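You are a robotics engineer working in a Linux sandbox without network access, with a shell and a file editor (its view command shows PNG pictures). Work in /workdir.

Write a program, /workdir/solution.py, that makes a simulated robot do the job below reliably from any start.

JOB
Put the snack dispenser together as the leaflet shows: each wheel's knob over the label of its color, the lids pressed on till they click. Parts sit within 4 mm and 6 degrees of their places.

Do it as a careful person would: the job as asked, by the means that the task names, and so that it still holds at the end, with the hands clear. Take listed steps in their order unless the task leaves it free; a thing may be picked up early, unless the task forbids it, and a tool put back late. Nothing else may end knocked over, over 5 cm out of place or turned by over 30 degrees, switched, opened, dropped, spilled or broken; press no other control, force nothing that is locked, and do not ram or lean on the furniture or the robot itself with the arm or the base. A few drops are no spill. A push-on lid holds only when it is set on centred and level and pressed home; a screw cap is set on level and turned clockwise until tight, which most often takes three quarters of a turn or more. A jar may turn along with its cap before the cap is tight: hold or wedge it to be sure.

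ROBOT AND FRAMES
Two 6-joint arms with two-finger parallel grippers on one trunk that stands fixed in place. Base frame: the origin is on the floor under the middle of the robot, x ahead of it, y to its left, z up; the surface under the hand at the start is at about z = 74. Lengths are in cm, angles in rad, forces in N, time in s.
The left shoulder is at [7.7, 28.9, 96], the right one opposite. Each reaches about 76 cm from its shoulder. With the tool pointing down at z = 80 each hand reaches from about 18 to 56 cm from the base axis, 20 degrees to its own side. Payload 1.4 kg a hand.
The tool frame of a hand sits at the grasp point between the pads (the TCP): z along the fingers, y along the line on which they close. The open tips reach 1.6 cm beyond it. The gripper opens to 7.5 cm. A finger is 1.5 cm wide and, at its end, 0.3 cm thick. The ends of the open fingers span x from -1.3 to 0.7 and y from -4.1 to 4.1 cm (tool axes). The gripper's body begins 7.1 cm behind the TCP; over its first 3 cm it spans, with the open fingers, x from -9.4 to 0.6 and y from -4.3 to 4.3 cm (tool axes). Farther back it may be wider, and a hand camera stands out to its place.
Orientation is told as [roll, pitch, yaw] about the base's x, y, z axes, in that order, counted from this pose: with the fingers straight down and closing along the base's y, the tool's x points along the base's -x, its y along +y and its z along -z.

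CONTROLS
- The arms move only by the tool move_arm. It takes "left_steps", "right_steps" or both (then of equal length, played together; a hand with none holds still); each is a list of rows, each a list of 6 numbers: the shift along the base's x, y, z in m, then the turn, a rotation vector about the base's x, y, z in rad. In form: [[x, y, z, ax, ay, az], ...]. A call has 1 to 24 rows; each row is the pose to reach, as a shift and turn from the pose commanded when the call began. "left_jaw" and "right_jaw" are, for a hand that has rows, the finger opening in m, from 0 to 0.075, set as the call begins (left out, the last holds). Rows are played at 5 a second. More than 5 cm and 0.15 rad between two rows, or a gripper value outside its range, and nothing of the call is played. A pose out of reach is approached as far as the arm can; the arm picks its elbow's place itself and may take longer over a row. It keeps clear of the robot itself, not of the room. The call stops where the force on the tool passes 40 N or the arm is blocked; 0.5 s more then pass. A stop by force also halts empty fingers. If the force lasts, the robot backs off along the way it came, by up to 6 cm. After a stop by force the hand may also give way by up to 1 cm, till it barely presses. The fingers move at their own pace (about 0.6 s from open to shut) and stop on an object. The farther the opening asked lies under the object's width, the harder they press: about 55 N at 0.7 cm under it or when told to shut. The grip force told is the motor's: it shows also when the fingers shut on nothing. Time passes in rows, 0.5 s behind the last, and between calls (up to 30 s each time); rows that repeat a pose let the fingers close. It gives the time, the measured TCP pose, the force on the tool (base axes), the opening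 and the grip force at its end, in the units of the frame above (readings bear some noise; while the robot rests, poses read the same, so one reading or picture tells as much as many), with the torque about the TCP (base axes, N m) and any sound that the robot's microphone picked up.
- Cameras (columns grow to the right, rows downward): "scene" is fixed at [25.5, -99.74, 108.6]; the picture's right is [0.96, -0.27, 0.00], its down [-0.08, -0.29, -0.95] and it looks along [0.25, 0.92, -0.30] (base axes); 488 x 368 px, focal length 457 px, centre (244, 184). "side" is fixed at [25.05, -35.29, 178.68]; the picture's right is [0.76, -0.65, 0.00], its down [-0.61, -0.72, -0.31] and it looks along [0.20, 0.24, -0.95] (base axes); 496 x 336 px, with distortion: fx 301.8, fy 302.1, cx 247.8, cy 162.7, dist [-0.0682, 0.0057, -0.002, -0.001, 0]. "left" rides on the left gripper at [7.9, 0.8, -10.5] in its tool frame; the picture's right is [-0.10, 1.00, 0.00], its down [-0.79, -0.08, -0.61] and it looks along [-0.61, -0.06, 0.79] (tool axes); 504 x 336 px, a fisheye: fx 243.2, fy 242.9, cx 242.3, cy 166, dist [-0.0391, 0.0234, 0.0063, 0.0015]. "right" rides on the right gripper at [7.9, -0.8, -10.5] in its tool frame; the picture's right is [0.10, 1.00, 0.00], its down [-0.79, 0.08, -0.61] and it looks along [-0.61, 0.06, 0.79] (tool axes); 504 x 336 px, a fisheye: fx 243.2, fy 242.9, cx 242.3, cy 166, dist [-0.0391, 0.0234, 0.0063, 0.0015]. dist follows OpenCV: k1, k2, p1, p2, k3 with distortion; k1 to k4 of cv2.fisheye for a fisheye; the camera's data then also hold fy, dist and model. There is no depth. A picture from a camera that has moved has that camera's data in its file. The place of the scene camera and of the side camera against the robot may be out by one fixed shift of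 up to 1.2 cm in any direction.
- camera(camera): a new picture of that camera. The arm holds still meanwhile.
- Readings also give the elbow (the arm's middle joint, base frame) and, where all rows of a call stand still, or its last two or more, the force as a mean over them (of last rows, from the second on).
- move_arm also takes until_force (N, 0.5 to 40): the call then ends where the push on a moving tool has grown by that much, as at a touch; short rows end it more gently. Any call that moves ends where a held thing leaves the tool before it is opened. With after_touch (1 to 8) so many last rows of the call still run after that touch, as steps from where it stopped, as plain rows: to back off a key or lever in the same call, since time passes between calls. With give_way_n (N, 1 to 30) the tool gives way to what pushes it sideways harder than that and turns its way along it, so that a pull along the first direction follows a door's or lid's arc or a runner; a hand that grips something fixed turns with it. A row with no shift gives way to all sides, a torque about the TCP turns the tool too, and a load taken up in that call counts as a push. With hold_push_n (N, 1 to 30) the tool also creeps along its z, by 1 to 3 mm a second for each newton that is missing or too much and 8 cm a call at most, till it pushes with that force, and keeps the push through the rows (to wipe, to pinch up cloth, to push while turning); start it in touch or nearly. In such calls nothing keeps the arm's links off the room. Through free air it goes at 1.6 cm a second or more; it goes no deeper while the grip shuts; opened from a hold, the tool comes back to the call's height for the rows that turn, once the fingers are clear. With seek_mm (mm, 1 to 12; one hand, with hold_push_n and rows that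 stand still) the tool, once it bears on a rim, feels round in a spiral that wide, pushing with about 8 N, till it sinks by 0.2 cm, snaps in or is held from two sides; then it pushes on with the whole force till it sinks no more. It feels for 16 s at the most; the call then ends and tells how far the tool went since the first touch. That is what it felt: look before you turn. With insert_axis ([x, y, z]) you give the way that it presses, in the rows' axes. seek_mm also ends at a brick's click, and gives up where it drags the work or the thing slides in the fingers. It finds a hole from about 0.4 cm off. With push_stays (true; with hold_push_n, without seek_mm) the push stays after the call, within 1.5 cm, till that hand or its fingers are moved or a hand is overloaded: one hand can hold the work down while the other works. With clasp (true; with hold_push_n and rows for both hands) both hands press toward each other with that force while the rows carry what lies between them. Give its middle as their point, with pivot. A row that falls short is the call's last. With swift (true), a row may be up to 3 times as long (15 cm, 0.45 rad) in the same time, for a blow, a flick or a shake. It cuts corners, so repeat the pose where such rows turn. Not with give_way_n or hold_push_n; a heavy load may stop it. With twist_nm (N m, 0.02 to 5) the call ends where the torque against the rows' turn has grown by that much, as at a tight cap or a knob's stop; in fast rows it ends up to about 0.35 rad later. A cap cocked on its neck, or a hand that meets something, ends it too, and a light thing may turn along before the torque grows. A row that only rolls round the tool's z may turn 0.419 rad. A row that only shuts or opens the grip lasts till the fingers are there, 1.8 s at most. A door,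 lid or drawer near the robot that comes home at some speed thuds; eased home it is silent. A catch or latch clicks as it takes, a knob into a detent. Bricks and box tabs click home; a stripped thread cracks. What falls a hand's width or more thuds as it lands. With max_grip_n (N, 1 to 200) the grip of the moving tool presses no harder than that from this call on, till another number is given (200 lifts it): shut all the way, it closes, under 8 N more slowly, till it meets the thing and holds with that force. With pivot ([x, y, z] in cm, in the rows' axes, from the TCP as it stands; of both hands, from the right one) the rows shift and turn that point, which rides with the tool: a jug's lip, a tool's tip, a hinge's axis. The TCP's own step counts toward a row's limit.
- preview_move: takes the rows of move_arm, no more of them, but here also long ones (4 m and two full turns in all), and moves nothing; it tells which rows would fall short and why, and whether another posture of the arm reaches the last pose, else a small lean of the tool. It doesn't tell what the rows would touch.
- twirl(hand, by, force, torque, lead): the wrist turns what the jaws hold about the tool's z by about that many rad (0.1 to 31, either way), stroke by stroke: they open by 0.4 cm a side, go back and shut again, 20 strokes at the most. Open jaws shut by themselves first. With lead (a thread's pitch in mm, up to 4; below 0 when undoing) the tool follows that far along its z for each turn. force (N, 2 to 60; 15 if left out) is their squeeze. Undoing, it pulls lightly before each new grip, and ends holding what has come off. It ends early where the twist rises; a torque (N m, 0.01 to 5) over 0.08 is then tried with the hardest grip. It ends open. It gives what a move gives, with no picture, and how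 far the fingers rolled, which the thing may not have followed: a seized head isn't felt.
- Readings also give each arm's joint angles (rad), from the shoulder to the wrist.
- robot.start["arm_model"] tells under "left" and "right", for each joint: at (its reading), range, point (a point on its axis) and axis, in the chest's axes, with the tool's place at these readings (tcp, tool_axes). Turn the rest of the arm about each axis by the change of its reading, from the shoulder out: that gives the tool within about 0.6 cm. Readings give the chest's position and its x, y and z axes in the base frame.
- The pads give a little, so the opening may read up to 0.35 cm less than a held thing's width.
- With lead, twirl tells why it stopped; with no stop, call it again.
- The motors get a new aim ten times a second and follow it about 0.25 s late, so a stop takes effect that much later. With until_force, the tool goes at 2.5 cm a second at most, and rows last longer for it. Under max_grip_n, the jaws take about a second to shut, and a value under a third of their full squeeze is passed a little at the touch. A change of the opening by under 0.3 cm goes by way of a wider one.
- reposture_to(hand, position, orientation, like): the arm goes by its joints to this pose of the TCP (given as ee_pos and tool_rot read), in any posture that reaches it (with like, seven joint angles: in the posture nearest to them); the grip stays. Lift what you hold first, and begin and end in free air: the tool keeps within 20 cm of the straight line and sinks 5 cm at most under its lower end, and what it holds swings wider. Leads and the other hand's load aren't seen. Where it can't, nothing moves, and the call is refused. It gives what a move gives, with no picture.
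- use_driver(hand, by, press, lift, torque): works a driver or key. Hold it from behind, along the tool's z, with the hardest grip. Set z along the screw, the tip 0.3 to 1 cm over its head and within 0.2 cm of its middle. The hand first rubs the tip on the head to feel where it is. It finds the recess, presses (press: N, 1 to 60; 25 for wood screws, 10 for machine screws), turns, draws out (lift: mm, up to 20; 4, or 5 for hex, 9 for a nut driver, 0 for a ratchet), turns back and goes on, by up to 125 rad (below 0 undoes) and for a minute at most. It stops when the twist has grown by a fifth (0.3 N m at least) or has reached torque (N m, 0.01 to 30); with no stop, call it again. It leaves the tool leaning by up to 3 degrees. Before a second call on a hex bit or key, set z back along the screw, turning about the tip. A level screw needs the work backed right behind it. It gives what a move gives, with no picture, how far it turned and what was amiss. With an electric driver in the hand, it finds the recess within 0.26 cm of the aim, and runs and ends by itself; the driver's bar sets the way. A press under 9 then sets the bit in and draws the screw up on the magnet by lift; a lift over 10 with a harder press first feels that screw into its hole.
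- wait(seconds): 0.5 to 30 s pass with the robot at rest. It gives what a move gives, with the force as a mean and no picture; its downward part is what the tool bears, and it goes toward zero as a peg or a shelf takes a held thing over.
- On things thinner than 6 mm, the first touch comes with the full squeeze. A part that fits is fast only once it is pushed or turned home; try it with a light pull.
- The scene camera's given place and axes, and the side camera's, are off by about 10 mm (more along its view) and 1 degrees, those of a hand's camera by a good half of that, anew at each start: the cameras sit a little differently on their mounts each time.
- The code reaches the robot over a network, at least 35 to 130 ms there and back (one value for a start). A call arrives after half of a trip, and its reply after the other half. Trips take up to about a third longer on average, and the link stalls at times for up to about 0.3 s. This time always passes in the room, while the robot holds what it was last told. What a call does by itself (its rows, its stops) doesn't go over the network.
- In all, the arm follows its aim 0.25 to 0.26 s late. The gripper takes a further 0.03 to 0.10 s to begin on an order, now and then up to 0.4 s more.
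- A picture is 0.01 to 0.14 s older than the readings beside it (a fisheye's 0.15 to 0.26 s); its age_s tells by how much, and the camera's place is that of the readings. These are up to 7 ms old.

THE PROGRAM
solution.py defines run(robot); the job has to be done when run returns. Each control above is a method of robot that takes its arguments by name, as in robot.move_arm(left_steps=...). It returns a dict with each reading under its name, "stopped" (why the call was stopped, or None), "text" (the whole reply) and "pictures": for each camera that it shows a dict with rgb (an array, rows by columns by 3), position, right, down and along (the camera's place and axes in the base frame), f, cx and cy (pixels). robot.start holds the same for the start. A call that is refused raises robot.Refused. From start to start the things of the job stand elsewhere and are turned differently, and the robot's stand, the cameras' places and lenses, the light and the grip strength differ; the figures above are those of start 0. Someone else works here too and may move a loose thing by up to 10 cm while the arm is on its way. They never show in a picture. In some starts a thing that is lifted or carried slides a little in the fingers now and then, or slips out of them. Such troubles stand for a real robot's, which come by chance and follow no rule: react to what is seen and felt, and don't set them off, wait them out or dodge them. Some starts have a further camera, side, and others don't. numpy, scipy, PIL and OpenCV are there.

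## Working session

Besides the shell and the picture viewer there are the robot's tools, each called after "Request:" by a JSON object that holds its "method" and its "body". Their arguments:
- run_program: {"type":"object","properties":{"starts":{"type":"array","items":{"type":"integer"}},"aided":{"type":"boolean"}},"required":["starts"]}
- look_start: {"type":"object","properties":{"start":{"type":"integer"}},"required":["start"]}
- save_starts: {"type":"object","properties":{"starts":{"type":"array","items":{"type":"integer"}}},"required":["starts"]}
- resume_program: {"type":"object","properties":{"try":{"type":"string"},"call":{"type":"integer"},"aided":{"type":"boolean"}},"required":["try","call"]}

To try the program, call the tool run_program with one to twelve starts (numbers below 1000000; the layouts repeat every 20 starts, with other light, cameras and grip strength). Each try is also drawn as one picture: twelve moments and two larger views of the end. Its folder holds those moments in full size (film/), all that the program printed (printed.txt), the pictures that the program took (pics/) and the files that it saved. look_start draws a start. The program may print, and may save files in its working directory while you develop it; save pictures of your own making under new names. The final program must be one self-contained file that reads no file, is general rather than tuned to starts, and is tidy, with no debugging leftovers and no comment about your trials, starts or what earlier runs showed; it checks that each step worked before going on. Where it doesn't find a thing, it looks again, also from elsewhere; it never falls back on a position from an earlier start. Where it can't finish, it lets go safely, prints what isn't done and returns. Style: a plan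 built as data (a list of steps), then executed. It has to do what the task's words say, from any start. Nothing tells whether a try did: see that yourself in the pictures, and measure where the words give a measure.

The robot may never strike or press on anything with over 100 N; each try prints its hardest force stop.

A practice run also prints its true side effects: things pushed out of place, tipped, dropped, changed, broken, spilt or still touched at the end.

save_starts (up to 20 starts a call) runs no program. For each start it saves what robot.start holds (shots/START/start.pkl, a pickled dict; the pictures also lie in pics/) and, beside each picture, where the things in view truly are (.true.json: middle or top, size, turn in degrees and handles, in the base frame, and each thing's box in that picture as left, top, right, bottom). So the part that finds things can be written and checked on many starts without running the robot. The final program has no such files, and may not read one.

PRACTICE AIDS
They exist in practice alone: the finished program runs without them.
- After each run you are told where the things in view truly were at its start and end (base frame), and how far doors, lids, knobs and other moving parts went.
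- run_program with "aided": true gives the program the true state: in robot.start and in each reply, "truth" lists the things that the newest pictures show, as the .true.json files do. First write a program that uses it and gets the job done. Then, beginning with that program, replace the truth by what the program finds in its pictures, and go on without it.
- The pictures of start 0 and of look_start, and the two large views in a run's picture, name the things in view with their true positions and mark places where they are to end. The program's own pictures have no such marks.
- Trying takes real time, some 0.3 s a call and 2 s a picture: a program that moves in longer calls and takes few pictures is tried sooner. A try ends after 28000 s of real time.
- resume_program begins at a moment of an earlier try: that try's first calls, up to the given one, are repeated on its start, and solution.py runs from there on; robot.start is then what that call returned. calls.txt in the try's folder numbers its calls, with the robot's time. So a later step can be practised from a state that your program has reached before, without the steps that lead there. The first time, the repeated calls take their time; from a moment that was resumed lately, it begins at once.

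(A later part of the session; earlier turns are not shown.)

Request:
{"method": "run_program", "body": {"starts": [326,327,329,336], "aided": true}}

```text
start 326: the program ran to its end; ended at 1076 s after 863 calls; force stops 0; side effects: none; picture: runs/041_start326/film.png
truly, at the start (base frame, cm): dispenser foot middle [58.9, -8.6, 75.9], turned 155.0 degrees; bridge board middle [38.6, -7.2, 74.8], turned -91.0 degrees; steel leg middle [45.5, -27.3, 79.6], turned -97.0 degrees; chute middle [41.2, 34.5, 78.4], turned 50.0 degrees; orange paddle wheel middle [73.2, 29.0, 75.6], turned -169.0 degrees; clear canister middle [57.6, 29.8, 79.6], turned 59.0 degrees; steel leg middle [44.6, -34.3, 79.6], turned -97.0 degrees; chute middle [44.4, 24.2, 78.4], turned 52.0 degrees; green paddle wheel middle [49.8, 16.4, 75.9], turned 86.0 degrees; clear canister middle [69.5, 13.4, 79.6], turned -161.0 degrees; canister lid middle [56.6, -30.0, 75.3], turned -142.0 degrees; canister lid middle [54.9, -47.6, 75.3], turned -86.0 degrees; packing block middle [45.1, -30.8, 75.3], turned -97.0 degrees
truly, at the end (base frame, cm): dispenser foot middle [40.0, -2.8, 75.9], turned -86.0 degrees; bridge board middle [40.0, -2.8, 84.9], turned -86.0 degrees; steel leg middle [40.8, -13.6, 80.8], turned -90.0 degrees; chute middle [40.3, -7.5, 87.7], turned 94.0 degrees; orange paddle wheel middle [38.9, 1.9, 88.5], turned -87.0 degrees; clear canister middle [40.4, -7.6, 96.5], turned -86.0 degrees; steel leg middle [39.2, 7.9, 80.8], turned -56.0 degrees; chute middle [39.6, 1.9, 87.7], turned 93.0 degrees; green paddle wheel middle [39.6, -7.6, 88.5], turned -86.0 degrees; clear canister middle [39.6, 1.9, 96.5], turned 93.0 degrees; canister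 lid middle [40.4, -7.6, 102.8], turned -86.0 degrees; canister lid middle [39.6, 1.9, 102.8], turned -87.0 degrees; packing block middle [44.9, -30.8, 75.3], turned -97.0 degrees; candy chimney middle [42.5, 81.5, 76.0], turned -90.0 degrees
The dispenser is assembled.

start 327: the program ran to its end; ended at 1101 s after 809 calls; force stops 0; side effects: none; picture: runs/041_start327/film.png
truly, at the start (base frame, cm): dispenser foot middle [53.1, -1.6, 75.9], turned -177.0 degrees; bridge board middle [30.5, -14.1, 74.8], turned -86.0 degrees; steel leg middle [42.2, -29.1, 79.6], turned -99.0 degrees; chute middle [28.8, 22.8, 78.4], turned 149.0 degrees; orange paddle wheel middle [53.5, 14.2, 75.6], turned -12.0 degrees; clear canister middle [61.6, 28.0, 79.6], turned 107.0 degrees; steel leg middle [41.1, -36.0, 79.6], turned -99.0 degrees; chute middle [48.8, 29.6, 78.4], turned 73.0 degrees; green paddle wheel middle [31.3, 35.8, 75.9], turned -119.0 degrees; clear canister middle [42.8, 15.3, 79.6], turned 66.0 degrees; canister lid middle [56.2, -18.2, 75.3], turned -77.0 degrees; canister lid middle [30.2, -38.8, 75.3], turned -157.0 degrees; packing block middle [41.7, -32.5, 75.3], turned -99.0 degrees; candy chimney middle [32.5, 81.5, 76.0], turned -90.0 degrees
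truly, at the end (base frame, cm): dispenser foot middle [41.4, 1.0, 75.9], turned 172.0 degrees; bridge board middle [41.4, 1.0, 84.9], turned -8.0 degrees; steel leg middle [52.1, -0.5, 80.8], turned -42.0 degrees; chute middle [36.7, 1.5, 87.7], turned -7.0 degrees; orange paddle wheel middle [46.3, 1.4, 88.5], turned 172.0 degrees; clear canister middle [36.7, 1.6, 96.5], turned -7.0 degrees; steel leg middle [30.7, 2.4, 80.8], turned -48.0 degrees; chute middle [46.1, 0.4, 87.7], turned -8.0 degrees; green paddle wheel middle [36.8, 2.2, 88.5], turned 172.0 degrees; clear canister middle [46.1, 0.4, 96.5], turned 173.0 degrees; canister lid middle [46.1, 0.4, 102.8], turned -7.0 degrees; canister lid middle [36.7, 1.6, 102.8], turned -7.0 degrees; packing block middle [41.7, -32.5, 75.3], turned -99.0 degrees
Trouble: the leg is no longer in the hand
The dispenser is assembled.

start 329: the program ran to its end; ended at 960 s after 696 calls; force stops 0; side effects: none; picture: runs/041_start329/film.png
truly, at the start (base frame, cm): dispenser foot middle [52.0, 8.5, 75.9], turned -91.0 degrees; bridge board middle [36.5, 2.7, 74.8], turned 70.0 degrees; steel leg middle [54.1, -10.7, 79.6], turned -63.0 degrees; chute middle [52.0, 28.6, 78.4], turned -154.0 degrees; orange paddle wheel middle [50.9, 39.9, 75.6], turned 172.0 degrees; clear canister middle [67.1, 13.8, 79.6], turned 128.0 degrees; steel leg middle [57.3, -16.9, 79.6], turned -63.0 degrees; chute middle [46.6, 49.9, 78.4], turned -175.0 degrees; green paddle wheel middle [41.0, 38.8, 75.9], turned -177.0 degrees; clear canister middle [66.2, 31.1, 79.6], turned 88.0 degrees; canister lid middle [38.6, -19.9, 75.3], turned -69.0 degrees; canister lid middle [39.7, -32.5, 75.3],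 turned 114.0 degrees; packing block middle [55.7, -13.8, 75.3], turned -63.0 degrees
truly, at the end (base frame, cm): dispenser foot middle [42.4, 3.7, 75.9], turned -41.0 degrees; bridge board middle [42.4, 3.7, 84.9], turned 139.0 degrees; steel leg middle [50.6, -3.3, 80.8], turned -41.0 degrees; chute middle [38.8, 6.8, 87.7], turned -41.0 degrees; orange paddle wheel middle [38.2, 6.1, 88.5], turned -41.0 degrees; clear canister middle [46.0, 0.6, 96.5], turned 139.0 degrees; steel leg middle [34.2, 10.7, 80.8], turned -15.0 degrees; chute middle [45.9, 0.6, 87.7], turned 139.0 degrees; green paddle wheel middle [45.3, -0.1, 88.5], turned -41.0 degrees; clear canister middle [38.8, 6.8, 96.5], turned -41.0 degrees; canister lid middle [46.0, 0.6, 102.8], turned -41.0 degrees; canister lid middle [38.8, 6.8, 102.8], turned 139.0 degrees
The dispenser is assembled.

start 336: the program ran to its end; ended at 290 s after 198 calls; force stops 0; side effects: sd leg0 is still touched; picture: runs/041_start336/film.png
truly, at the start (base frame, cm): dispenser foot middle [53.6, -4.3, 75.9], turned -7.0 degrees; bridge board middle [29.3, 9.7, 74.8], turned 92.0 degrees; steel leg middle [38.9, -23.1, 79.6], turned -94.0 degrees; chute middle [50.3, 12.3, 78.4], turned -103.0 degrees; orange paddle wheel middle [34.9, 29.1, 75.6], turned 118.0 degrees; clear canister middle [62.5, 16.8, 79.6], turned -60.0 degrees; steel leg middle [38.5, -30.1, 79.6], turned -94.0 degrees; chute middle [45.4, 28.7, 78.4], turned 84.0 degrees; green paddle wheel middle [49.2, 37.6, 75.9], turned -133.0 degrees; clear canister middle [74.5, 16.9, 79.6], turned -12.0 degrees; canister lid middle [32.2, -10.8, 75.3], turned -62.0 degrees; canister lid middle [35.0, -41.5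, 75.3], turned -14.0 degrees; packing block middle [38.7, -26.6, 75.3], turned -94.0 degrees
truly, at the end (base frame, cm): dispenser foot middle [45.5, -4.6, 75.9], turned -66.0 degrees; bridge board middle [29.1, 11.0, 74.8], turned 93.0 degrees; steel leg middle [24.4, -46.1, 98.2], turned -153.0 degrees; chute middle [50.3, 12.3, 78.4], turned -103.0 degrees; orange paddle wheel middle [34.9, 29.1, 75.6], turned 118.0 degrees; clear canister middle [62.5, 16.8, 79.6], turned -60.0 degrees; steel leg middle [32.0, -15.7, 79.6], turned -143.0 degrees; chute middle [45.4, 28.7, 78.4], turned 84.0 degrees; green paddle wheel middle [49.2, 37.6, 75.9], turned -133.0 degrees; clear canister middle [74.5, 16.9, 79.6], turned -12.0 degrees; canister lid middle [30.9, -6.5, 75.3], turned -66.0 degrees; canister lid middle [35.0, -41.5, 75.3], turned -14.0 degrees; packing block middle [35.0, -13.9, 75.3], turned -150.0 degrees
Trouble: the leg does not go in
Trouble: no room to put down the leg
Trouble: no room to put down the leg
Trouble: no room to put down the leg
Trouble: no room to put down the leg
Trouble: no room to put down the leg
Trouble: no room to put down the leg
Trouble: no room to put down the leg
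Trouble: no room to put down the leg
Not done: stand the legs in the sockets; set the bridge on the pegs; set the chutes into the bridge; fit the orange wheel over its label; fit the green wheel over its label; set the canisters on the chutes; press on the lids; check the dispenser
Parts not seen in their places: leg, leg, bridge, chute, chute, orange wheel, green wheel, canister, canister, lid, lid
```

```bash
cd /workdir/runs; ls -d 04*; grep -n "" 041_start336/log.txt | sed -n '30,260p' | cut -c1-200
```

```text
041_start326
041_start327
041_start329
041_start336
30:  FIND chute 0.09 YES 24 3s ['0.26chu(49,12,78)', '0.26chu(49,13,78)', '0.26chu(49,13,-102)']
31:   VERDICT chu(44,29,-95) 0.27 80/107 77/107 78/102 79/114 76/76 67/65 66/56 62/41 68/30 76/13
32:  FIND chute 0.09 YES 24 3s ['0.27chu(44,29,-94)', '0.27chu(44,29,86)', '0.27chu(44,29,-94)']
33:   VERDICT ora(33,29,119) 0.15 69/45 70/45 74/39 62/30 58/16!
34:  FIND orange 0.09 YES 24 3s ['0.15ora(33,29,119)', '0.15ora(33,29,119)', '0.15ora(33,29,118)']
35:   VERDICT gre(47,38,-132) 0.16 67/59 69/48 69/47 70/43 69/41 49/11! 44/11!
36:  FIND green 0.09 YES 24 3s ['0.16gre(47,38,-132)', '0.16gre(47,38,-133)', '0.15gre(47,38,-132)']
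37:   VERDICT can(61,17,-58) 0.21 69/192 70/169 67/165 71/122 65/143 60/121 62/116 50/14!
38:  FIND canister 0.09 YES 24 4s ['0.21can(61,17,-58)', '0.20can(61,17,121)', '0.20can(61,18,121)']
39:   VERDICT can(73,18,170) 0.10 60/145 55/138 57/113 55/106 49/104 57/72 43/49! 58/20 71/15
40:  FIND canister 0.09 YES 93 11s ['0.10can(73,18,170)', '0.10can(73,18,-10)', '0.10can(73,18,-10)']
41:   VERDICT lid(31,-11,119) 0.18 75/74 72/59 68/55 69/32
42:  FIND lid 0.09 YES 24 3s ['0.18lid(31,-11,119)', '0.18lid(31,-11,-61)', '0.18lid(31,-11,-61)']
43:   VERDICT lid(35,-42,-12) 0.25 79/86 81/80 82/78 72/40
44:  FIND lid 0.09 YES 24 3s ['0.25lid(35,-42,-12)', '0.25lid(35,-42,167)', '0.25lid(35,-42,168)']
45:SURVEY pics 1-12 foo(53,-4,-5)[-11   3   0] lea(82,-17,-96) blo(38,-27,88)[-4 -1  0] leg(38,-23,86)[-5  0  1] leg(38,-30,87)[-3 -1  0] bri(28,9,-86)[-13  -3   0] chu(49,12,78)[-15   2   0] chu(43,2
46:TABLE [23, 22, 22] [-64.  58.]
47:GRIP foo(53,-4,-5) right z[ 0.61  0.35 -0.71] p[10.43 -0.21  3.73] w3.1 [161s #39]
48:   t94 #40 r n18 jaw4.7  at[60.33 -6.62 82.09] off[ 0.3 -2.2  2.8] F[-5. -2.  1.] w4.71 
49:  LOOK 13 r close_in foo75/173 can68/228 can51/98 chu72/86 
50:   t97 #43 r n6  [20] at[61.48 -5.5  79.31] off[-2.   0.2  1.3] F[-4. -2.  2.] w4.71 
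51:  LOOK 14 r close_in foo70/191[-0.7  1.7 -0.  -0.1  0.   0.3] can64/218 can45/78! chu77/54 
52:   t100 #46 r n4  [20] at[63.2  -5.06 77.7 ] off[ 0.8 -0.2  1.4] F[-8. -3.  3.] w4.71 
53:  LOOK 15 r close_in foo67/180[-1.1 -1.9  0.  -0.1 -0.  -0.5] can65/210 can52/77 
54:   t102 #49 r n1   at[62.8  -5.19 77.26] off[ 0.2 -0.6 -2.8] F[ 6.  2. -3.] w4.71 
55:   t103 #50 r n1   at[62.78 -5.17 77.51] off[ 0.3 -0.2 -2.9] F[-1.  0.  0.] w4.71 
56:   t104 #51 r n1   at[62.75 -5.17 77.64] off[ 0.1  0.1 -2.6] F[ 4.  1. -2.] w4.71 
57:   t105 #52 r n4 jaw0.0  at[62.64 -5.13 77.63] off[-1.   0.5 -2.7] F[-3. -2. -1.] w3.18 
58:   t107 #53 r n4  [25] at[62.46 -7.12 77.72] off[-0.1  5.5 -2. ] R2 F[13.  6.  0.] w3.19 
59:   t109 #54 r n4  [25] at[ 61.79 -10.01  77.69] off[ 0.5  6.2 -1.5] R2 F[12.  6. -0.] w3.18 
60:   t110 #55 r n1   at[ 61.77 -10.01  77.65] off[ 0.3  6.2 -1.9] R2 F[8. 5. 1.] w3.18 
61:    ALT foot own n174 0.16 0.15 0.11 z0.1/0.1/-0.1
62:  LOOK 16 r place_foot can67/216[ 1.8 -2.1  0.  -0.  -0.  -0.4] can54/134 foo70/174[-0.1  0.9 -1.1  0.3  0.1 -0.5] 
63:   t112 #57 r n4  [25] at[ 60.86 -12.58  77.61] off[ 0.5  5.2 -2.4] R2 F[9. 4. 0.] w3.18 
64:   t114 #58 r n4  [25] at[ 59.58 -14.88  77.65] off[-0.3  3.7 -2.4] F[8. 3. 2.] w3.18 
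65:    ALT foot own n175 0.14 0.14 0.10 z-0.1/-0.1/-0.3
66:  LOOK 17 r place_foot can68/50 can59/184[ 0.6 -1.3  0.  -0.  -0.   1.6] foo67/175 
67:   t116 #61 r n4  [25] at[ 58.17 -17.16  77.56] off[-1.   0.3 -3.6] F[-2. -0. -0.] w3.18 
68:   t118 #62 r n3  [25] at[ 56.65 -18.65  77.63] off[-0.3  1.4 -4. ] F[ 8.  3. -1.] w3.18 
69:    ALT foot own n174 0.13 0.13 0.07 z0.1/0.1/-0.2
70:  LOOK 18 r place_foot can64/104 foo67/174 
71:   t121 #65 r n4  [25] at[ 54.6  -20.46  77.62] off[-1.8  1.8 -4.6] F[ 4.  1. -2.] w3.18 
72:   t123 #66 r n4  [25] at[ 52.59 -22.11  77.64] off[-3.3  1.3 -5. ] F[ 7.  2. -1.] w3.18 
73:    ALT foot own n176 0.13 0.13 0.10 z0.0/0.0/-0.2
74:  LOOK 19 r place_foot foo66/176 
75:   t126 #69 r n4 jaw4.7  at[ 52.71 -22.14  77.97] off[-2.   1.  -1.8] F[ 2.  0. -2.] w4.67 
76:   t128 #70 r n8   at[ 50.29 -20.88  82.18] off[-0.1  1.3 -0.7] F[ 2.  1. -2.] w4.67 
77:  LOOK 20 r rest foo76/175[ 1.3 -1.6 -0.  -0.   0.1  0.2] blo76/16 can78/14 
78:GRIP foo(47,-14,-55) left z[ 0.25  0.07 -0.97] p[-10.94  -0.04   3.83] w3.1 [235s #72]
79:   t139 #73 r n15 jaw3.0  at[ 26.92 -48.2   99.99] off[-1.1 -2.3 -0.1] F[-0. -0. -2.] w2.98 
80:   t144 #74 l n22 jaw4.7  at[39.8  -4.06 82.8 ] off[-0.6 -0.2  0.5] F[-0. -0.  2.] w4.75 
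81:  LOOK 21 l close_in foo72/240 blo82/58 lid61/133[ 1.1  1.8  0.  -0.   0.  -0.2] lid59/50 can41/31! can49/80 chu78/110 leg76/23 leg75/11 
82:   t147 #77 l n5  [20] at[40.38 -4.61 79.93] off[ 1.1 -0.5 -0.3] F[-6.  4.  1.] w4.75 
83:  LOOK 22 l close_in foo70/226 blo83/52 lid51/140[ 0.2  1.4  0.1 -0.1  0.   0.3] lid60/44 can39/15! can51/42 chu77/59 leg74/13 
84:   t149 #80 l n4  [20] at[40.54 -4.85 77.93] off[ 1.  -0.1  1.1] F[-4.  5.  1.] w4.75 
85:  LOOK 23 l close_in foo67/198 blo83/46 lid57/142 lid56/36 can40/10! can53/26! chu77/42 
86:   t152 #83 l n1   at[40.47 -4.83 77.55] off[ 0.2  0.7 -1.3] F[ 3. -4. -1.] w4.75 
87:   t152 #84 l n1   at[40.61 -4.93 77.67] off[ 1.1  0.2 -1.2] F[-2.  2. -0.] w4.75 
88:   t154 #86 l n1   at[40.59 -4.91 77.83] off[ 1.6  0.3 -0.2] F[-4.  3.  1.] w4.75 
89:   t156 #88 l n4 jaw0.0  at[40.58 -4.92 77.82] off[ 1.7  0.3 -0. ] F[ 5. -6.  3.] w3.08 
90:   t158 #89 l n2  [25] at[40.72 -4.22 77.84] off[ 4.1 -7.5 -0.2] R2 F[  4. -10.   0.] w3.09 
91:   t159 #90 l n3  [25] at[40.85 -2.79 77.88] off[  9.8 -13.3   0. ] R4 F[ 4. -9.  0.] w3.09 
92:    ALT foot own n194 0.17 0.17 0.16 z-0.4/-0.4/-0.4
93:  LOOK 24 l place_foot bri76/28 blo83/43 lid54/132 lid57/30 chu75/55[ 0.   1.7 -0.   0.  -0.   0.6] leg81/11 foo70/194[ 1.5 -0.2  3.3 -0.1  1.9  0.2] 
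94:   t162 #93 l n3  [25] at[40.48 -1.14 77.92] off[ 13.4 -14.7  -0. ] R5 F[-1. -2. -0.] w3.09 
95:   t163 #94 l n2  [25] at[40.03  0.11 77.95] off[ 13.7 -15.9   0.3] R5 F[ 4. -9. -1.] w3.08 
96:  LOOK 25 l place_foot bri79/62 blo81/29 lid56/127[ 0.  -1.9  0.   0.   0.1 -0.5] lid52/18! chu75/118 foo67/185[-1.6  0.8 -2.  -0.3 -1.2 -0.4] 
97:   t166 #97 l n2  [25] at[39.92  1.63 77.86] off[ 13.7 -14.3  -0.6] R5 F[ 4. -7. -1.] w3.08 
98:   t167 #98 l n2  [25] at[39.88  2.64 77.84] off[ 14.1 -15.1  -1.5] R5 F[ 4. -7.  0.] w3.08 
99:  LOOK 26 l place_foot bri80/106 blo80/19 lid55/111 can70/13[ 0.5  1.2 -0.  -0.  -0.  -0.1] can68/14 chu74/140 foo69/184 
100:   t169 #101 l n2  [25] at[39.67  4.14 77.93] off[ 12.8 -13.2  -1.7] R4 F[ 5. -7. -3.] w3.08 
101:   t170 #102 l n2  [25] at[39.69  5.26 77.93] off[ 11.8 -12.5  -1.9] R3 F[ 5. -7. -2.] w3.08 
102:   t171 #103 l n1   at[39.71  5.3  77.93] off[ 12.  -12.1  -1.9] R3 F[ 5. -6. -2.] w3.08 
103:  LOOK 27 l place_foot bri81/150 blo77/11 lid52/109 can56/62 can56/15! chu75/162 foo68/183 
104:STOP [[-0.63, 0.65, 0.16, 0.49, -0.08, 0.27], [-0.63, 0.65, 0.16, 0.49, -0.08, 0.27]] [-0.63  0.67  0.15  0.42 -0.09  0.26]
105:   t173 #105 l n4 jaw4.7  at[39.75  5.28 77.82] off[ 12.6 -12.9  -2.6] R4 F[ 0. -1. -2.] w4.67 ['None']
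106:   t175 #106 l n8   at[37.89  7.26 82.88] off[-12.3  12.8   0.9] F[ 0. -2. -2.] w4.67 
107:  LOOK 28 l rest foo71/222[ 1.2 -1.6  0.  -0.2 -0.  -0.2] bri82/153 lid59/88 lid69/14 can66/206 can50/134 chu77/186 
108:GRIP leg(38,-23,85) right z[ 0.48 -0.13 -0.87] p[0. 0. 7.] w2.0 [276s #108]
109:   t181 #109 l n15 jaw3.0  at[ 27.29  48.17 100.06] off[1.7 0.7 0.1] F[1. 1. 1.] w2.98 
110:   t186 #110 r n22 jaw4.0  at[ 37.54 -24.93  86.  ] off[-1.3 -0.8  0.1] F[-1.  0.  2.] w3.98 
111:  LOOK 29 r close_in foo71/155 bri79/49 blo82/56 lid66/90[-1.5  0.   0.   0.  -0.  -0.8] can61/12! chu69/65 chu67/20 gre39/10! leg70/61[ 0.3 -0.6  0.  -0.   0.  -5.2] leg70/52[-0.1 -0.1  0.  -0.  
112:   t190 #113 r n5  [20] at[ 38.13 -23.7   83.45] off[-0.2  0.6  0.2] F[ 3. -1.  0.] w3.98 
113:  LOOK 30 r close_in foo64/100 bri83/60 blo73/64 lid64/96 can56/35 chu65/66 leg69/65 leg72/57 
114:   t192 #116 r n4  [20] at[ 38.28 -23.08  81.42] off[-1.3  0.8  0.3] F[ 0. -1.  2.] w3.98 
115:  LOOK 31 r close_in foo67/56 bri84/48 blo69/67 lid56/99 can50/31! chu69/27 leg67/64 leg76/62[-0.2 -0.   0.   0.   0.   2.8] 
116:   t194 #119 r n1   at[ 38.42 -23.08  81.31] off[-0.6  1.1 -0.8] F[-4. -0.  0.] w3.98 
117:   t195 #120 r n1   at[ 38.53 -23.09  81.38] off[ 0.7  1.2 -0.7] F[ 0. -0. -1.] w3.98 
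118:   t196 #121 r n1   at[ 38.44 -23.14  81.37] off[ 0.5  0.9 -0.9] F[ 1. -0. -1.] w3.98 
119:   t198 #122 r n4 jaw0.0  at[ 38.44 -23.13  81.37] off[ 0.5  0.9 -0.9] F[-1. -1. -1.] w1.89 
120:   t199 #123 r n4 jaw2.6  at[ 38.44 -23.24  81.34] off[ 0.4 -0.1 -1.2] F[ 0.  1. -0.] w2.58 
121:   t201 #124 r n4   at[ 38.4  -23.21  83.53] off[ 0.4  0.1 -0.8] F[ 0.  0. -3.] w2.58 
122:   t202 #125 r n4 jaw0.0  at[ 38.4  -23.22  83.53] off[ 0.4 -0.  -0.8] F[ 1.  0. -0.] w1.87 
123:SLID leg by 2.2 w1.87
124:  LIFT 1.3
125:   t204 #126 r n3   at[ 38.3  -23.3   84.89] off[-0.6 -0.8 -0.7] F[ 1.  0. -4.] w1.87 
126:    ALT leg own n60 0.14 0.10 0.13 0.25 0.26 0.14 z0.2/0.2/-1.1/-2.0/-2.1/-2.9
127:  LOOK 32 r lift2 foo70/142 bri80/80 blo84/52 lid69/97 chu68/19 leg65/44 leg62/60[-0.9 -1.1 -1.2  2.3  2.5  1.2] 
128:  LIFTED leg est-true [-5.  1. 23.]
129:INSERT leg right -1 [297s #128]
130:   t209 #129 r n18   at[39.38  4.94 86.68] off[-2.5 -0.8  2.1] F[-3. -2. -0.] w1.87 rel[ 0.1 -3.2 42.6 -0.3 -0.   0.5] 
131:   t214 #130 l n19 jaw3.0  at[40.45 20.58 91.2 ] off[-0.8 -0.9  0. ] F[ 1. -0.  2.] w2.98 
132:    ALT leg own n59 -0.05 0.03 -0.01 -0.05 0.02 -0.01 z-0.1/-0.6/-0.9/-1.6/-2.3/-3.2
133:  LOOK 33 r observe foo62/125 bri61/111[-2.1  0.1 -0.  -0.  -0.   0.4] can47/46! can51/95[-0.2  1.3  0.   0.  -0.  -1.9] chu76/34 chu67/83 ora69/48 leg49/70[10.5  0.5  1.1 -1.5 -2.9  0.5] 
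134:    REL r 51 [  2.6 -11.4  36.2   2.    2.1   0.9] est-true [ 0.1 -2.3 14.8]
135:  LOOK 34 l observe foo66/176 bri61/177[-0.6  4.5 -0.   0.   0.  -0.2] lid27/54! can74/174 chu78/161 leg61/32[18.8  2.3 -4.5  0.5 22.1  5. ] 
136:    REL l -100 [  5.8 -29.7  30.2 -19.9  -2.5  -3.5] est-true [-0.2 -0.9  5.7]
137:   t218 #135 r n5   at[38.6   4.47 85.87] off[-10.2  -8.2  -9.1] R4 F[1. 1. 1.] w1.87 rel[  4.  -14.4  18.4  -3.3  -0.4  -0.4] 
138:    ALT leg own n75 0.26 0.26 0.12 0.03 0.08 z-0.4/-0.4/-0.5/-1.5/-2.4
139:  LOOK 35 r observe foo68/104 bri84/93[ 0.4  5.9  0.1  0.1 -0.  -0.2] can54/86 can52/143 chu73/53 chu64/98 ora65/46 leg73/75[ 8.8 -2.1 -3.2 -3.2  4.9 -6.1] 
140:    REL r 50 [  9.2 -22.2  13.1  -7.5  -4.6   5.8] est-true [ 0.2 -2.7  0. ]
141:  LOOK 36 l observe foo70/171 bri84/174[-0.3  1.3 -0.1 -0.   0.  -0. ] lid30/52! can73/174 chu77/161 leg55/37[ 0.4  0.  -0.6  2.4  1.7  1.5] 
142:    REL l -99 [  9.3 -23.1  13.6  -9.   -5.4   3. ] est-true [-0.2 -2.   0.4]
143:   t222 #140 r n2   at[38.97  4.67 85.71] off[-12.   -9.1 -14.3] R5 F[-2. -2.  0.] w1.86 rel[ 4.1 -9.4 11.9 -3.2 -2.3  1.1] 
144:   t222 #141 r n1   at[39.08  4.65 85.73] off[-13.5 -10.8 -17.5] R6 F[ 0. -1.  0.] w1.86 rel[ 3.7 -7.  12.  -2.3 -1.6  0.4] 
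145:   t224 #143 r n1   at[39.23  4.65 85.74] off[-15.  -13.3 -22.7] R7 F[-6. -5. -0.] w1.85 rel[ 3.  -4.  12.3 -1.2 -0.8 -0.2] 
146:   t225 #144 r n1   at[39.37  4.84 85.97] off[-14.2 -12.5 -22.6] R7 F[-3. -2.  0.] w1.85 rel[ 1.2 -0.8 14.6 -0.4 -0.3 -0.1] 
147:   t226 #145 r n3   at[39.48  5.   86.63] off[-12.9 -11.3 -22.3] R6 F[-1. -1. -6.] w1.85 rel[-0.2  2.2 21.3  0.4  0.  -0.1] 
148:   t227 #146 r n1   at[40.23  5.84 88.25] off[-4.  -2.4 -6.9] F[ 2.  1. -2.] w1.85 rel[-6.9 18.3 38.3  4.2  1.5  0.1] 
149:    ALT leg own n71 -0.08 0.15 -0.12 -0.03 z-0.2/0.1/-0.8/-1.7
150:  LOOK 37 r insert leg63/63[ 3.   2.5 -8.3 -0.3 10.   1.3] 
151:    REL r 49 [-6.9  9.4 39.5 -5.6 -0.3 -0.4] est-true [-3.9  6.4  0.7]
152:   t229 #149 r n2   at[40.43  5.83 88.06] off[-2.7 -2.6 -2.2] F[ 0. -0.  2.] w1.85 rel[-6.2 12.2 37.6 -4.9  0.  -0.4] 
153:   t231 #150 r n5   at[38.98  4.59 87.01] off[-2.2 -1.  -4.6] F[ 2.  2. -2.] w1.85 rel[-1.7  0.4 27.5 -0.6  0.3 -0.2] 
154:   t232 #151 l n4 jaw3.0  at[50.01 18.61 90.87] off[ 2.4 -1.2 -3.1] F[-5. -0. -1.] w2.98 
155:    ALT leg own n63 0.15 0.17 0.06 0.04 -0.03 z0.0/-0.0/-0.9/-1.7/-2.4
156:  LOOK 38 r observe bri83/37 can66/130 can62/155 chu66/63 chu66/100 ora61/43 leg62/63[ 0.5 -0.2 -1.6 -0.8  1.6 -0.5] 
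157:    REL r 49 [ 0.3 -0.8 27.7 -2.1 -0.4  0.6] est-true [-3.9  6.2  1.3]
158:  LOOK 39 l observe foo69/169 bri85/143 blo15/22! lid16/39! can76/223 can70/171 chu82/160 leg57/46[ 1.6 -0.3 -2.9  2.5  1.3  0.8] ['GONE block']
159:    REL l -112 [ 0.3 -5.4 27.4 -3.2 -1.  -1.8] est-true [-4.3  3.   0.9]
160:   t236 #156 r n1   at[39.18  4.5  87.33] off[-1.3 -0.8 -2.1] F[0. 1. 1.] w1.85 rel[ 0.6 -0.1 30.9 -0.6 -0.5 -1. ] 
161:   t237 #157 r n1   at[39.18  4.43 87.24] off[-1.1 -1.1 -2.8] F[1. 1. 2.] w1.85 rel[ 0.1  0.1 30.2 -0.2  0.2 -0.3] 
162:   t238 #158 r n2   at[39.16  4.43 86.9 ] off[-0.9 -1.1 -3.1] F[0. 0. 2.] w1.85 rel[ 0.1  0.3 26.8  0.   0.1 -0.1] 
163:   t238 #159 r n1   at[39.11  4.35 86.56] off[-1.2 -2.  -3.7] F[-1.  0.  3.] w1.85 rel[ 0.6 -0.5 23.4  0.   0.1 -0.1] 
164:   t240 #160 r n2   at[39.23  4.49 86.47] off[ 0.  -1.1  0.5] F[-3. -0.  0.] w1.85 rel[-0.4  2.3 22.6  0.8  0.2  0.2] 
165:   t241 #161 r n4   at[39.45  4.84 86.35] off[3.4 2.8 9.8] R2 F[-3. -4.  3.] w1.85 rel[-3.5  8.4 22.   2.5  0.8  0.3] 
166:    ALT leg own n60 0.13 0.14 0.07 0.05 0.04 z0.0/0.1/-0.4/-1.5/-2.4
167:  LOOK 40 r insert leg61/60[-0.1  0.1 -0.6  0.2  1.1  0.4] ['GONE block']
168:    REL r 51 [-3.5  8.  22.3  1.5  0.7 -0. ] est-true [-4.2  3.3  0.8]
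169:   t244 #164 r n5   at[39.1   4.51 87.18] off[-1.8 -0.4 -3.4] F[-0. -0. -4.] w1.85 rel[-0.6 -0.2 29.9 -0.9 -0.2 -0.2] 
170:   t245 #165 r n1   at[39.23  4.44 87.19] off[-1.2 -1.5 -3.3] F[0. 1. 2.] w1.85 rel[ 0.1  1.8 30.2 -0.2  0.1 -0.3] 
171:   t246 #166 l n4 jaw3.0  at[40.33 20.63 91.24] off[-2.   0.6  0.6] F[ 4.  0. -1.] w2.98 
172:    ALT leg own n60 0.17 0.18 0.12 0.05 -0.03 z-0.0/-0.0/-0.9/-1.7/-2.3
173:  LOOK 41 r observe bri81/29 can63/135 can61/157 chu65/60 chu63/99 ora60/44 leg65/60[ 0.2 -0.1 -0.2 -1.5 -0.1 -0.7] ['GONE block']
174:    REL r 51 [ 0.1  1.  30.9 -0.2 -0.3  1.7] est-true [-4.3  3.6  1.5]
175:  LOOK 42 l observe foo68/163 bri84/170 lid29/59! can74/167 chu77/162 leg51/38[ 1.5  0.  -4.2  1.2  0.8  0.2] ['GONE block']
176:    REL l -96 [ 1.8 -3.6 30.7 -0.9 -0.6  0.3] est-true [-3.  -0.6  2.3]
177:   t249 #171 r n1   at[39.31  4.65 87.14] off[-1.8 -2.3 -4.6] F[-2. -2.  2.] w1.85 rel[ 0.5 -0.5 29.5 -0.4 -0.4  0.4] 
178:   t250 #172 r n1   at[39.35  4.77 87.17] off[-2.2 -1.9 -4.4] F[-2. -3.  2.] w1.85 rel[-0.9  0.7 29.9 -0.2 -0.1  0.1] 
179:   t251 #173 r n1   at[39.42  4.75 87.18] off[-2.1 -2.3 -4.3] F[-3. -2.  0.] w1.85 rel[-0.6  1.4 30.  -0.1 -0.  -0. ] 
180:   t252 #174 r n2   at[39.5   4.75 86.92] off[-1.4 -2.7 -3.9] F[-2. -0.  2.] w1.85 rel[-0.1  2.1 27.4 -0.1 -0.  -0.1] 
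181:   t253 #175 r n2   at[39.52  4.77 86.64] off[-0.8 -2.7 -3.4] F[-1. -1.  1.] w1.85 rel[-0.3  2.6 24.6  0.   0.  -0. ] 
182:   t254 #176 r n2   at[39.58  4.98 86.5 ] off[ 0.5 -0.7  1. ] F[-1. -2.  3.] w1.85 rel[-2.5  5.4 23.3  0.9  0.4  0.1] 
183:   t256 #177 r n4   at[39.79  5.29 86.32] off[ 4.   3.6 10.2] R2 F[-3. -1.  5.] w1.86 rel[-5.4 11.3 22.   2.7  1.1  0.2] 
184:    ALT leg own n59 0.15 0.13 0.14 0.09 0.06 z0.0/0.1/-0.5/-1.5/-2.3
185:  LOOK 43 r insert leg62/59[-0.2 -0.1 -0.1  0.3  2.5 -0. ] ['GONE block']
186:    REL r 51 [-5.4 11.2 22.2  0.4  0.1 -0.1] est-true [-5.3  3.1  0.7]
187:   t258 #180 r n5   at[39.43  4.9  87.2 ] off[-2.  -0.7 -3.9] F[ 3.  2. -3.] w1.86 rel[-2.2  3.2 30.6 -1.7 -0.7 -0.3] 
188:   t260 #181 r n2   at[38.92  4.03 86.99] off[-2.1 -2.3 -5. ] F[ 2.  2. -3.] w1.86 rel[ 2.7 -3.8 28.6 -0.8 -0.2 -0.4] 
189:   t261 #182 l n2 jaw3.0  at[40.28 20.7  91.32] off[-2.3  0.4  1. ] F[-1. -0. -2.] w2.98 
190:    ALT leg own n59 0.16 0.21 0.08 0.04 0.03 z0.0/-0.1/-0.9/-1.6/-2.3
191:  LOOK 44 r observe bri81/25 can60/131 can57/156 chu69/56 chu67/98 ora63/44 leg63/59 ['GONE block']
192:    REL r 50 [ 3.5 -4.9 28.2 -1.5 -0.6 -0.1] est-true [-3.5  3.   1.8]
193:  LOOK 45 l observe foo68/165 bri85/170 lid30/59! can75/171 chu77/161 leg64/42[ 3.  -0.4 -9.8  0.1  5.7 -0.9] ['GONE block']
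194:    REL l -97 [  7.5 -14.5  28.   -6.5  -3.3  -0.1] est-true [-2.  -2.1  1.2]
195:   t264 #187 r n2   at[39.18  4.25 87.1 ] off[-0.7 -1.7 -4. ] F[-0.  0.  2.] w1.86 rel[ 2.8 -3.4 30.  -1.5 -1.   0.1] 
196:   t265 #188 r n1   at[39.19  4.29 87.11] off[-0.  -1.3 -3.8] F[-0.  1.  2.] w1.86 rel[ 1.6 -1.6 30.3 -0.4 -0.4  0.1] 
197:   t266 #189 r n2   at[38.94  4.3  86.68] off[-1.9 -1.  -4.8] F[ 1. -0.  2.] w1.86 rel[ 0.5 -3.7 26.  -0.4 -0.4  0.3] 
198:   t267 #190 r n1   at[38.97  4.21 86.49] off[-2.4 -1.6 -4.3] F[1. 1. 3.] w1.86 rel[ 0.9 -3.3 24.2 -0.1 -0.  -0. ] 
199:   t268 #191 r n2   at[39.14  4.27 86.31] off[-1.2 -1.2 -0.4] F[-2. -2.  3.] w1.86 rel[ 0.7 -0.5 22.6  0.6  0.2  0. ] 
200:   t269 #192 r n4   at[39.33  4.5  86.18] off[1.5 1.3 8.8] R2 F[-1. -2.  3.] w1.86 rel[-1.6  5.  21.7  2.5  1.  -0.1] 
201:    ALT leg own n59 0.21 0.21 0.17 0.04 0.08 z-0.2/-0.2/-0.5/-1.3/-2.3
202:  LOOK 46 r insert leg68/59[ 1.8 -1.9 -2.1 -0.6 -0.2 -0.4] ['GONE block']
203:    REL r 50 [ 0.9  3.6 20.2  2.7  0.7  0.6] est-true [-0.2 -3.6 -1.3]
204:   t272 #195 r n5   at[39.15  4.33 87.16] off[-0.4 -1.  -3.3] F[ 2.  1. -5.] w1.86 rel[ 3.1 -2.8 29.4  0.1 -0.2  0.8] 
205:TROUBLE the leg does not go in ['execute', 'fit_all', 'fit', 'g', 'insert'] #195
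206:   t277 #196 l n19 jaw3.0  at[ 26.84  48.28 100.41] off[-1.   2.8  3.6] F[-2. -1. -2.] w2.98 
207:TROUBLE no room to put down the leg ['run', 'run', 'execute', 'free_hands', 'put_back'] #196
208:TROUBLE no room to put down the leg ['run', 'run', 'execute', 'free_hands', 'put_back'] #196
209:TROUBLE no room to put down the leg ['run', 'run', 'execute', 'free_hands', 'put_back'] #196
210:TROUBLE no room to put down the leg ['run', 'run', 'execute', 'free_hands', 'put_back'] #196
211:TROUBLE no room to put down the leg ['run', 'run', 'execute', 'free_hands', 'put_back'] #196
212:TROUBLE no room to put down the leg ['run', 'run', 'execute', 'free_hands', 'put_back'] #196
213:TROUBLE no room to put down the leg ['run', 'run', 'withdraw', 'free_hands', 'put_back'] #196
214:TROUBLE no room to put down the leg ['run', 'run', 'withdraw', 'free_hands', 'put_back'] #196
215:   t290 #198 r n47   at[ 26.87 -48.03 100.1 ] off[-1.2 -0.2  1.2] F[ 1. -2. -1.] w1.86 
```

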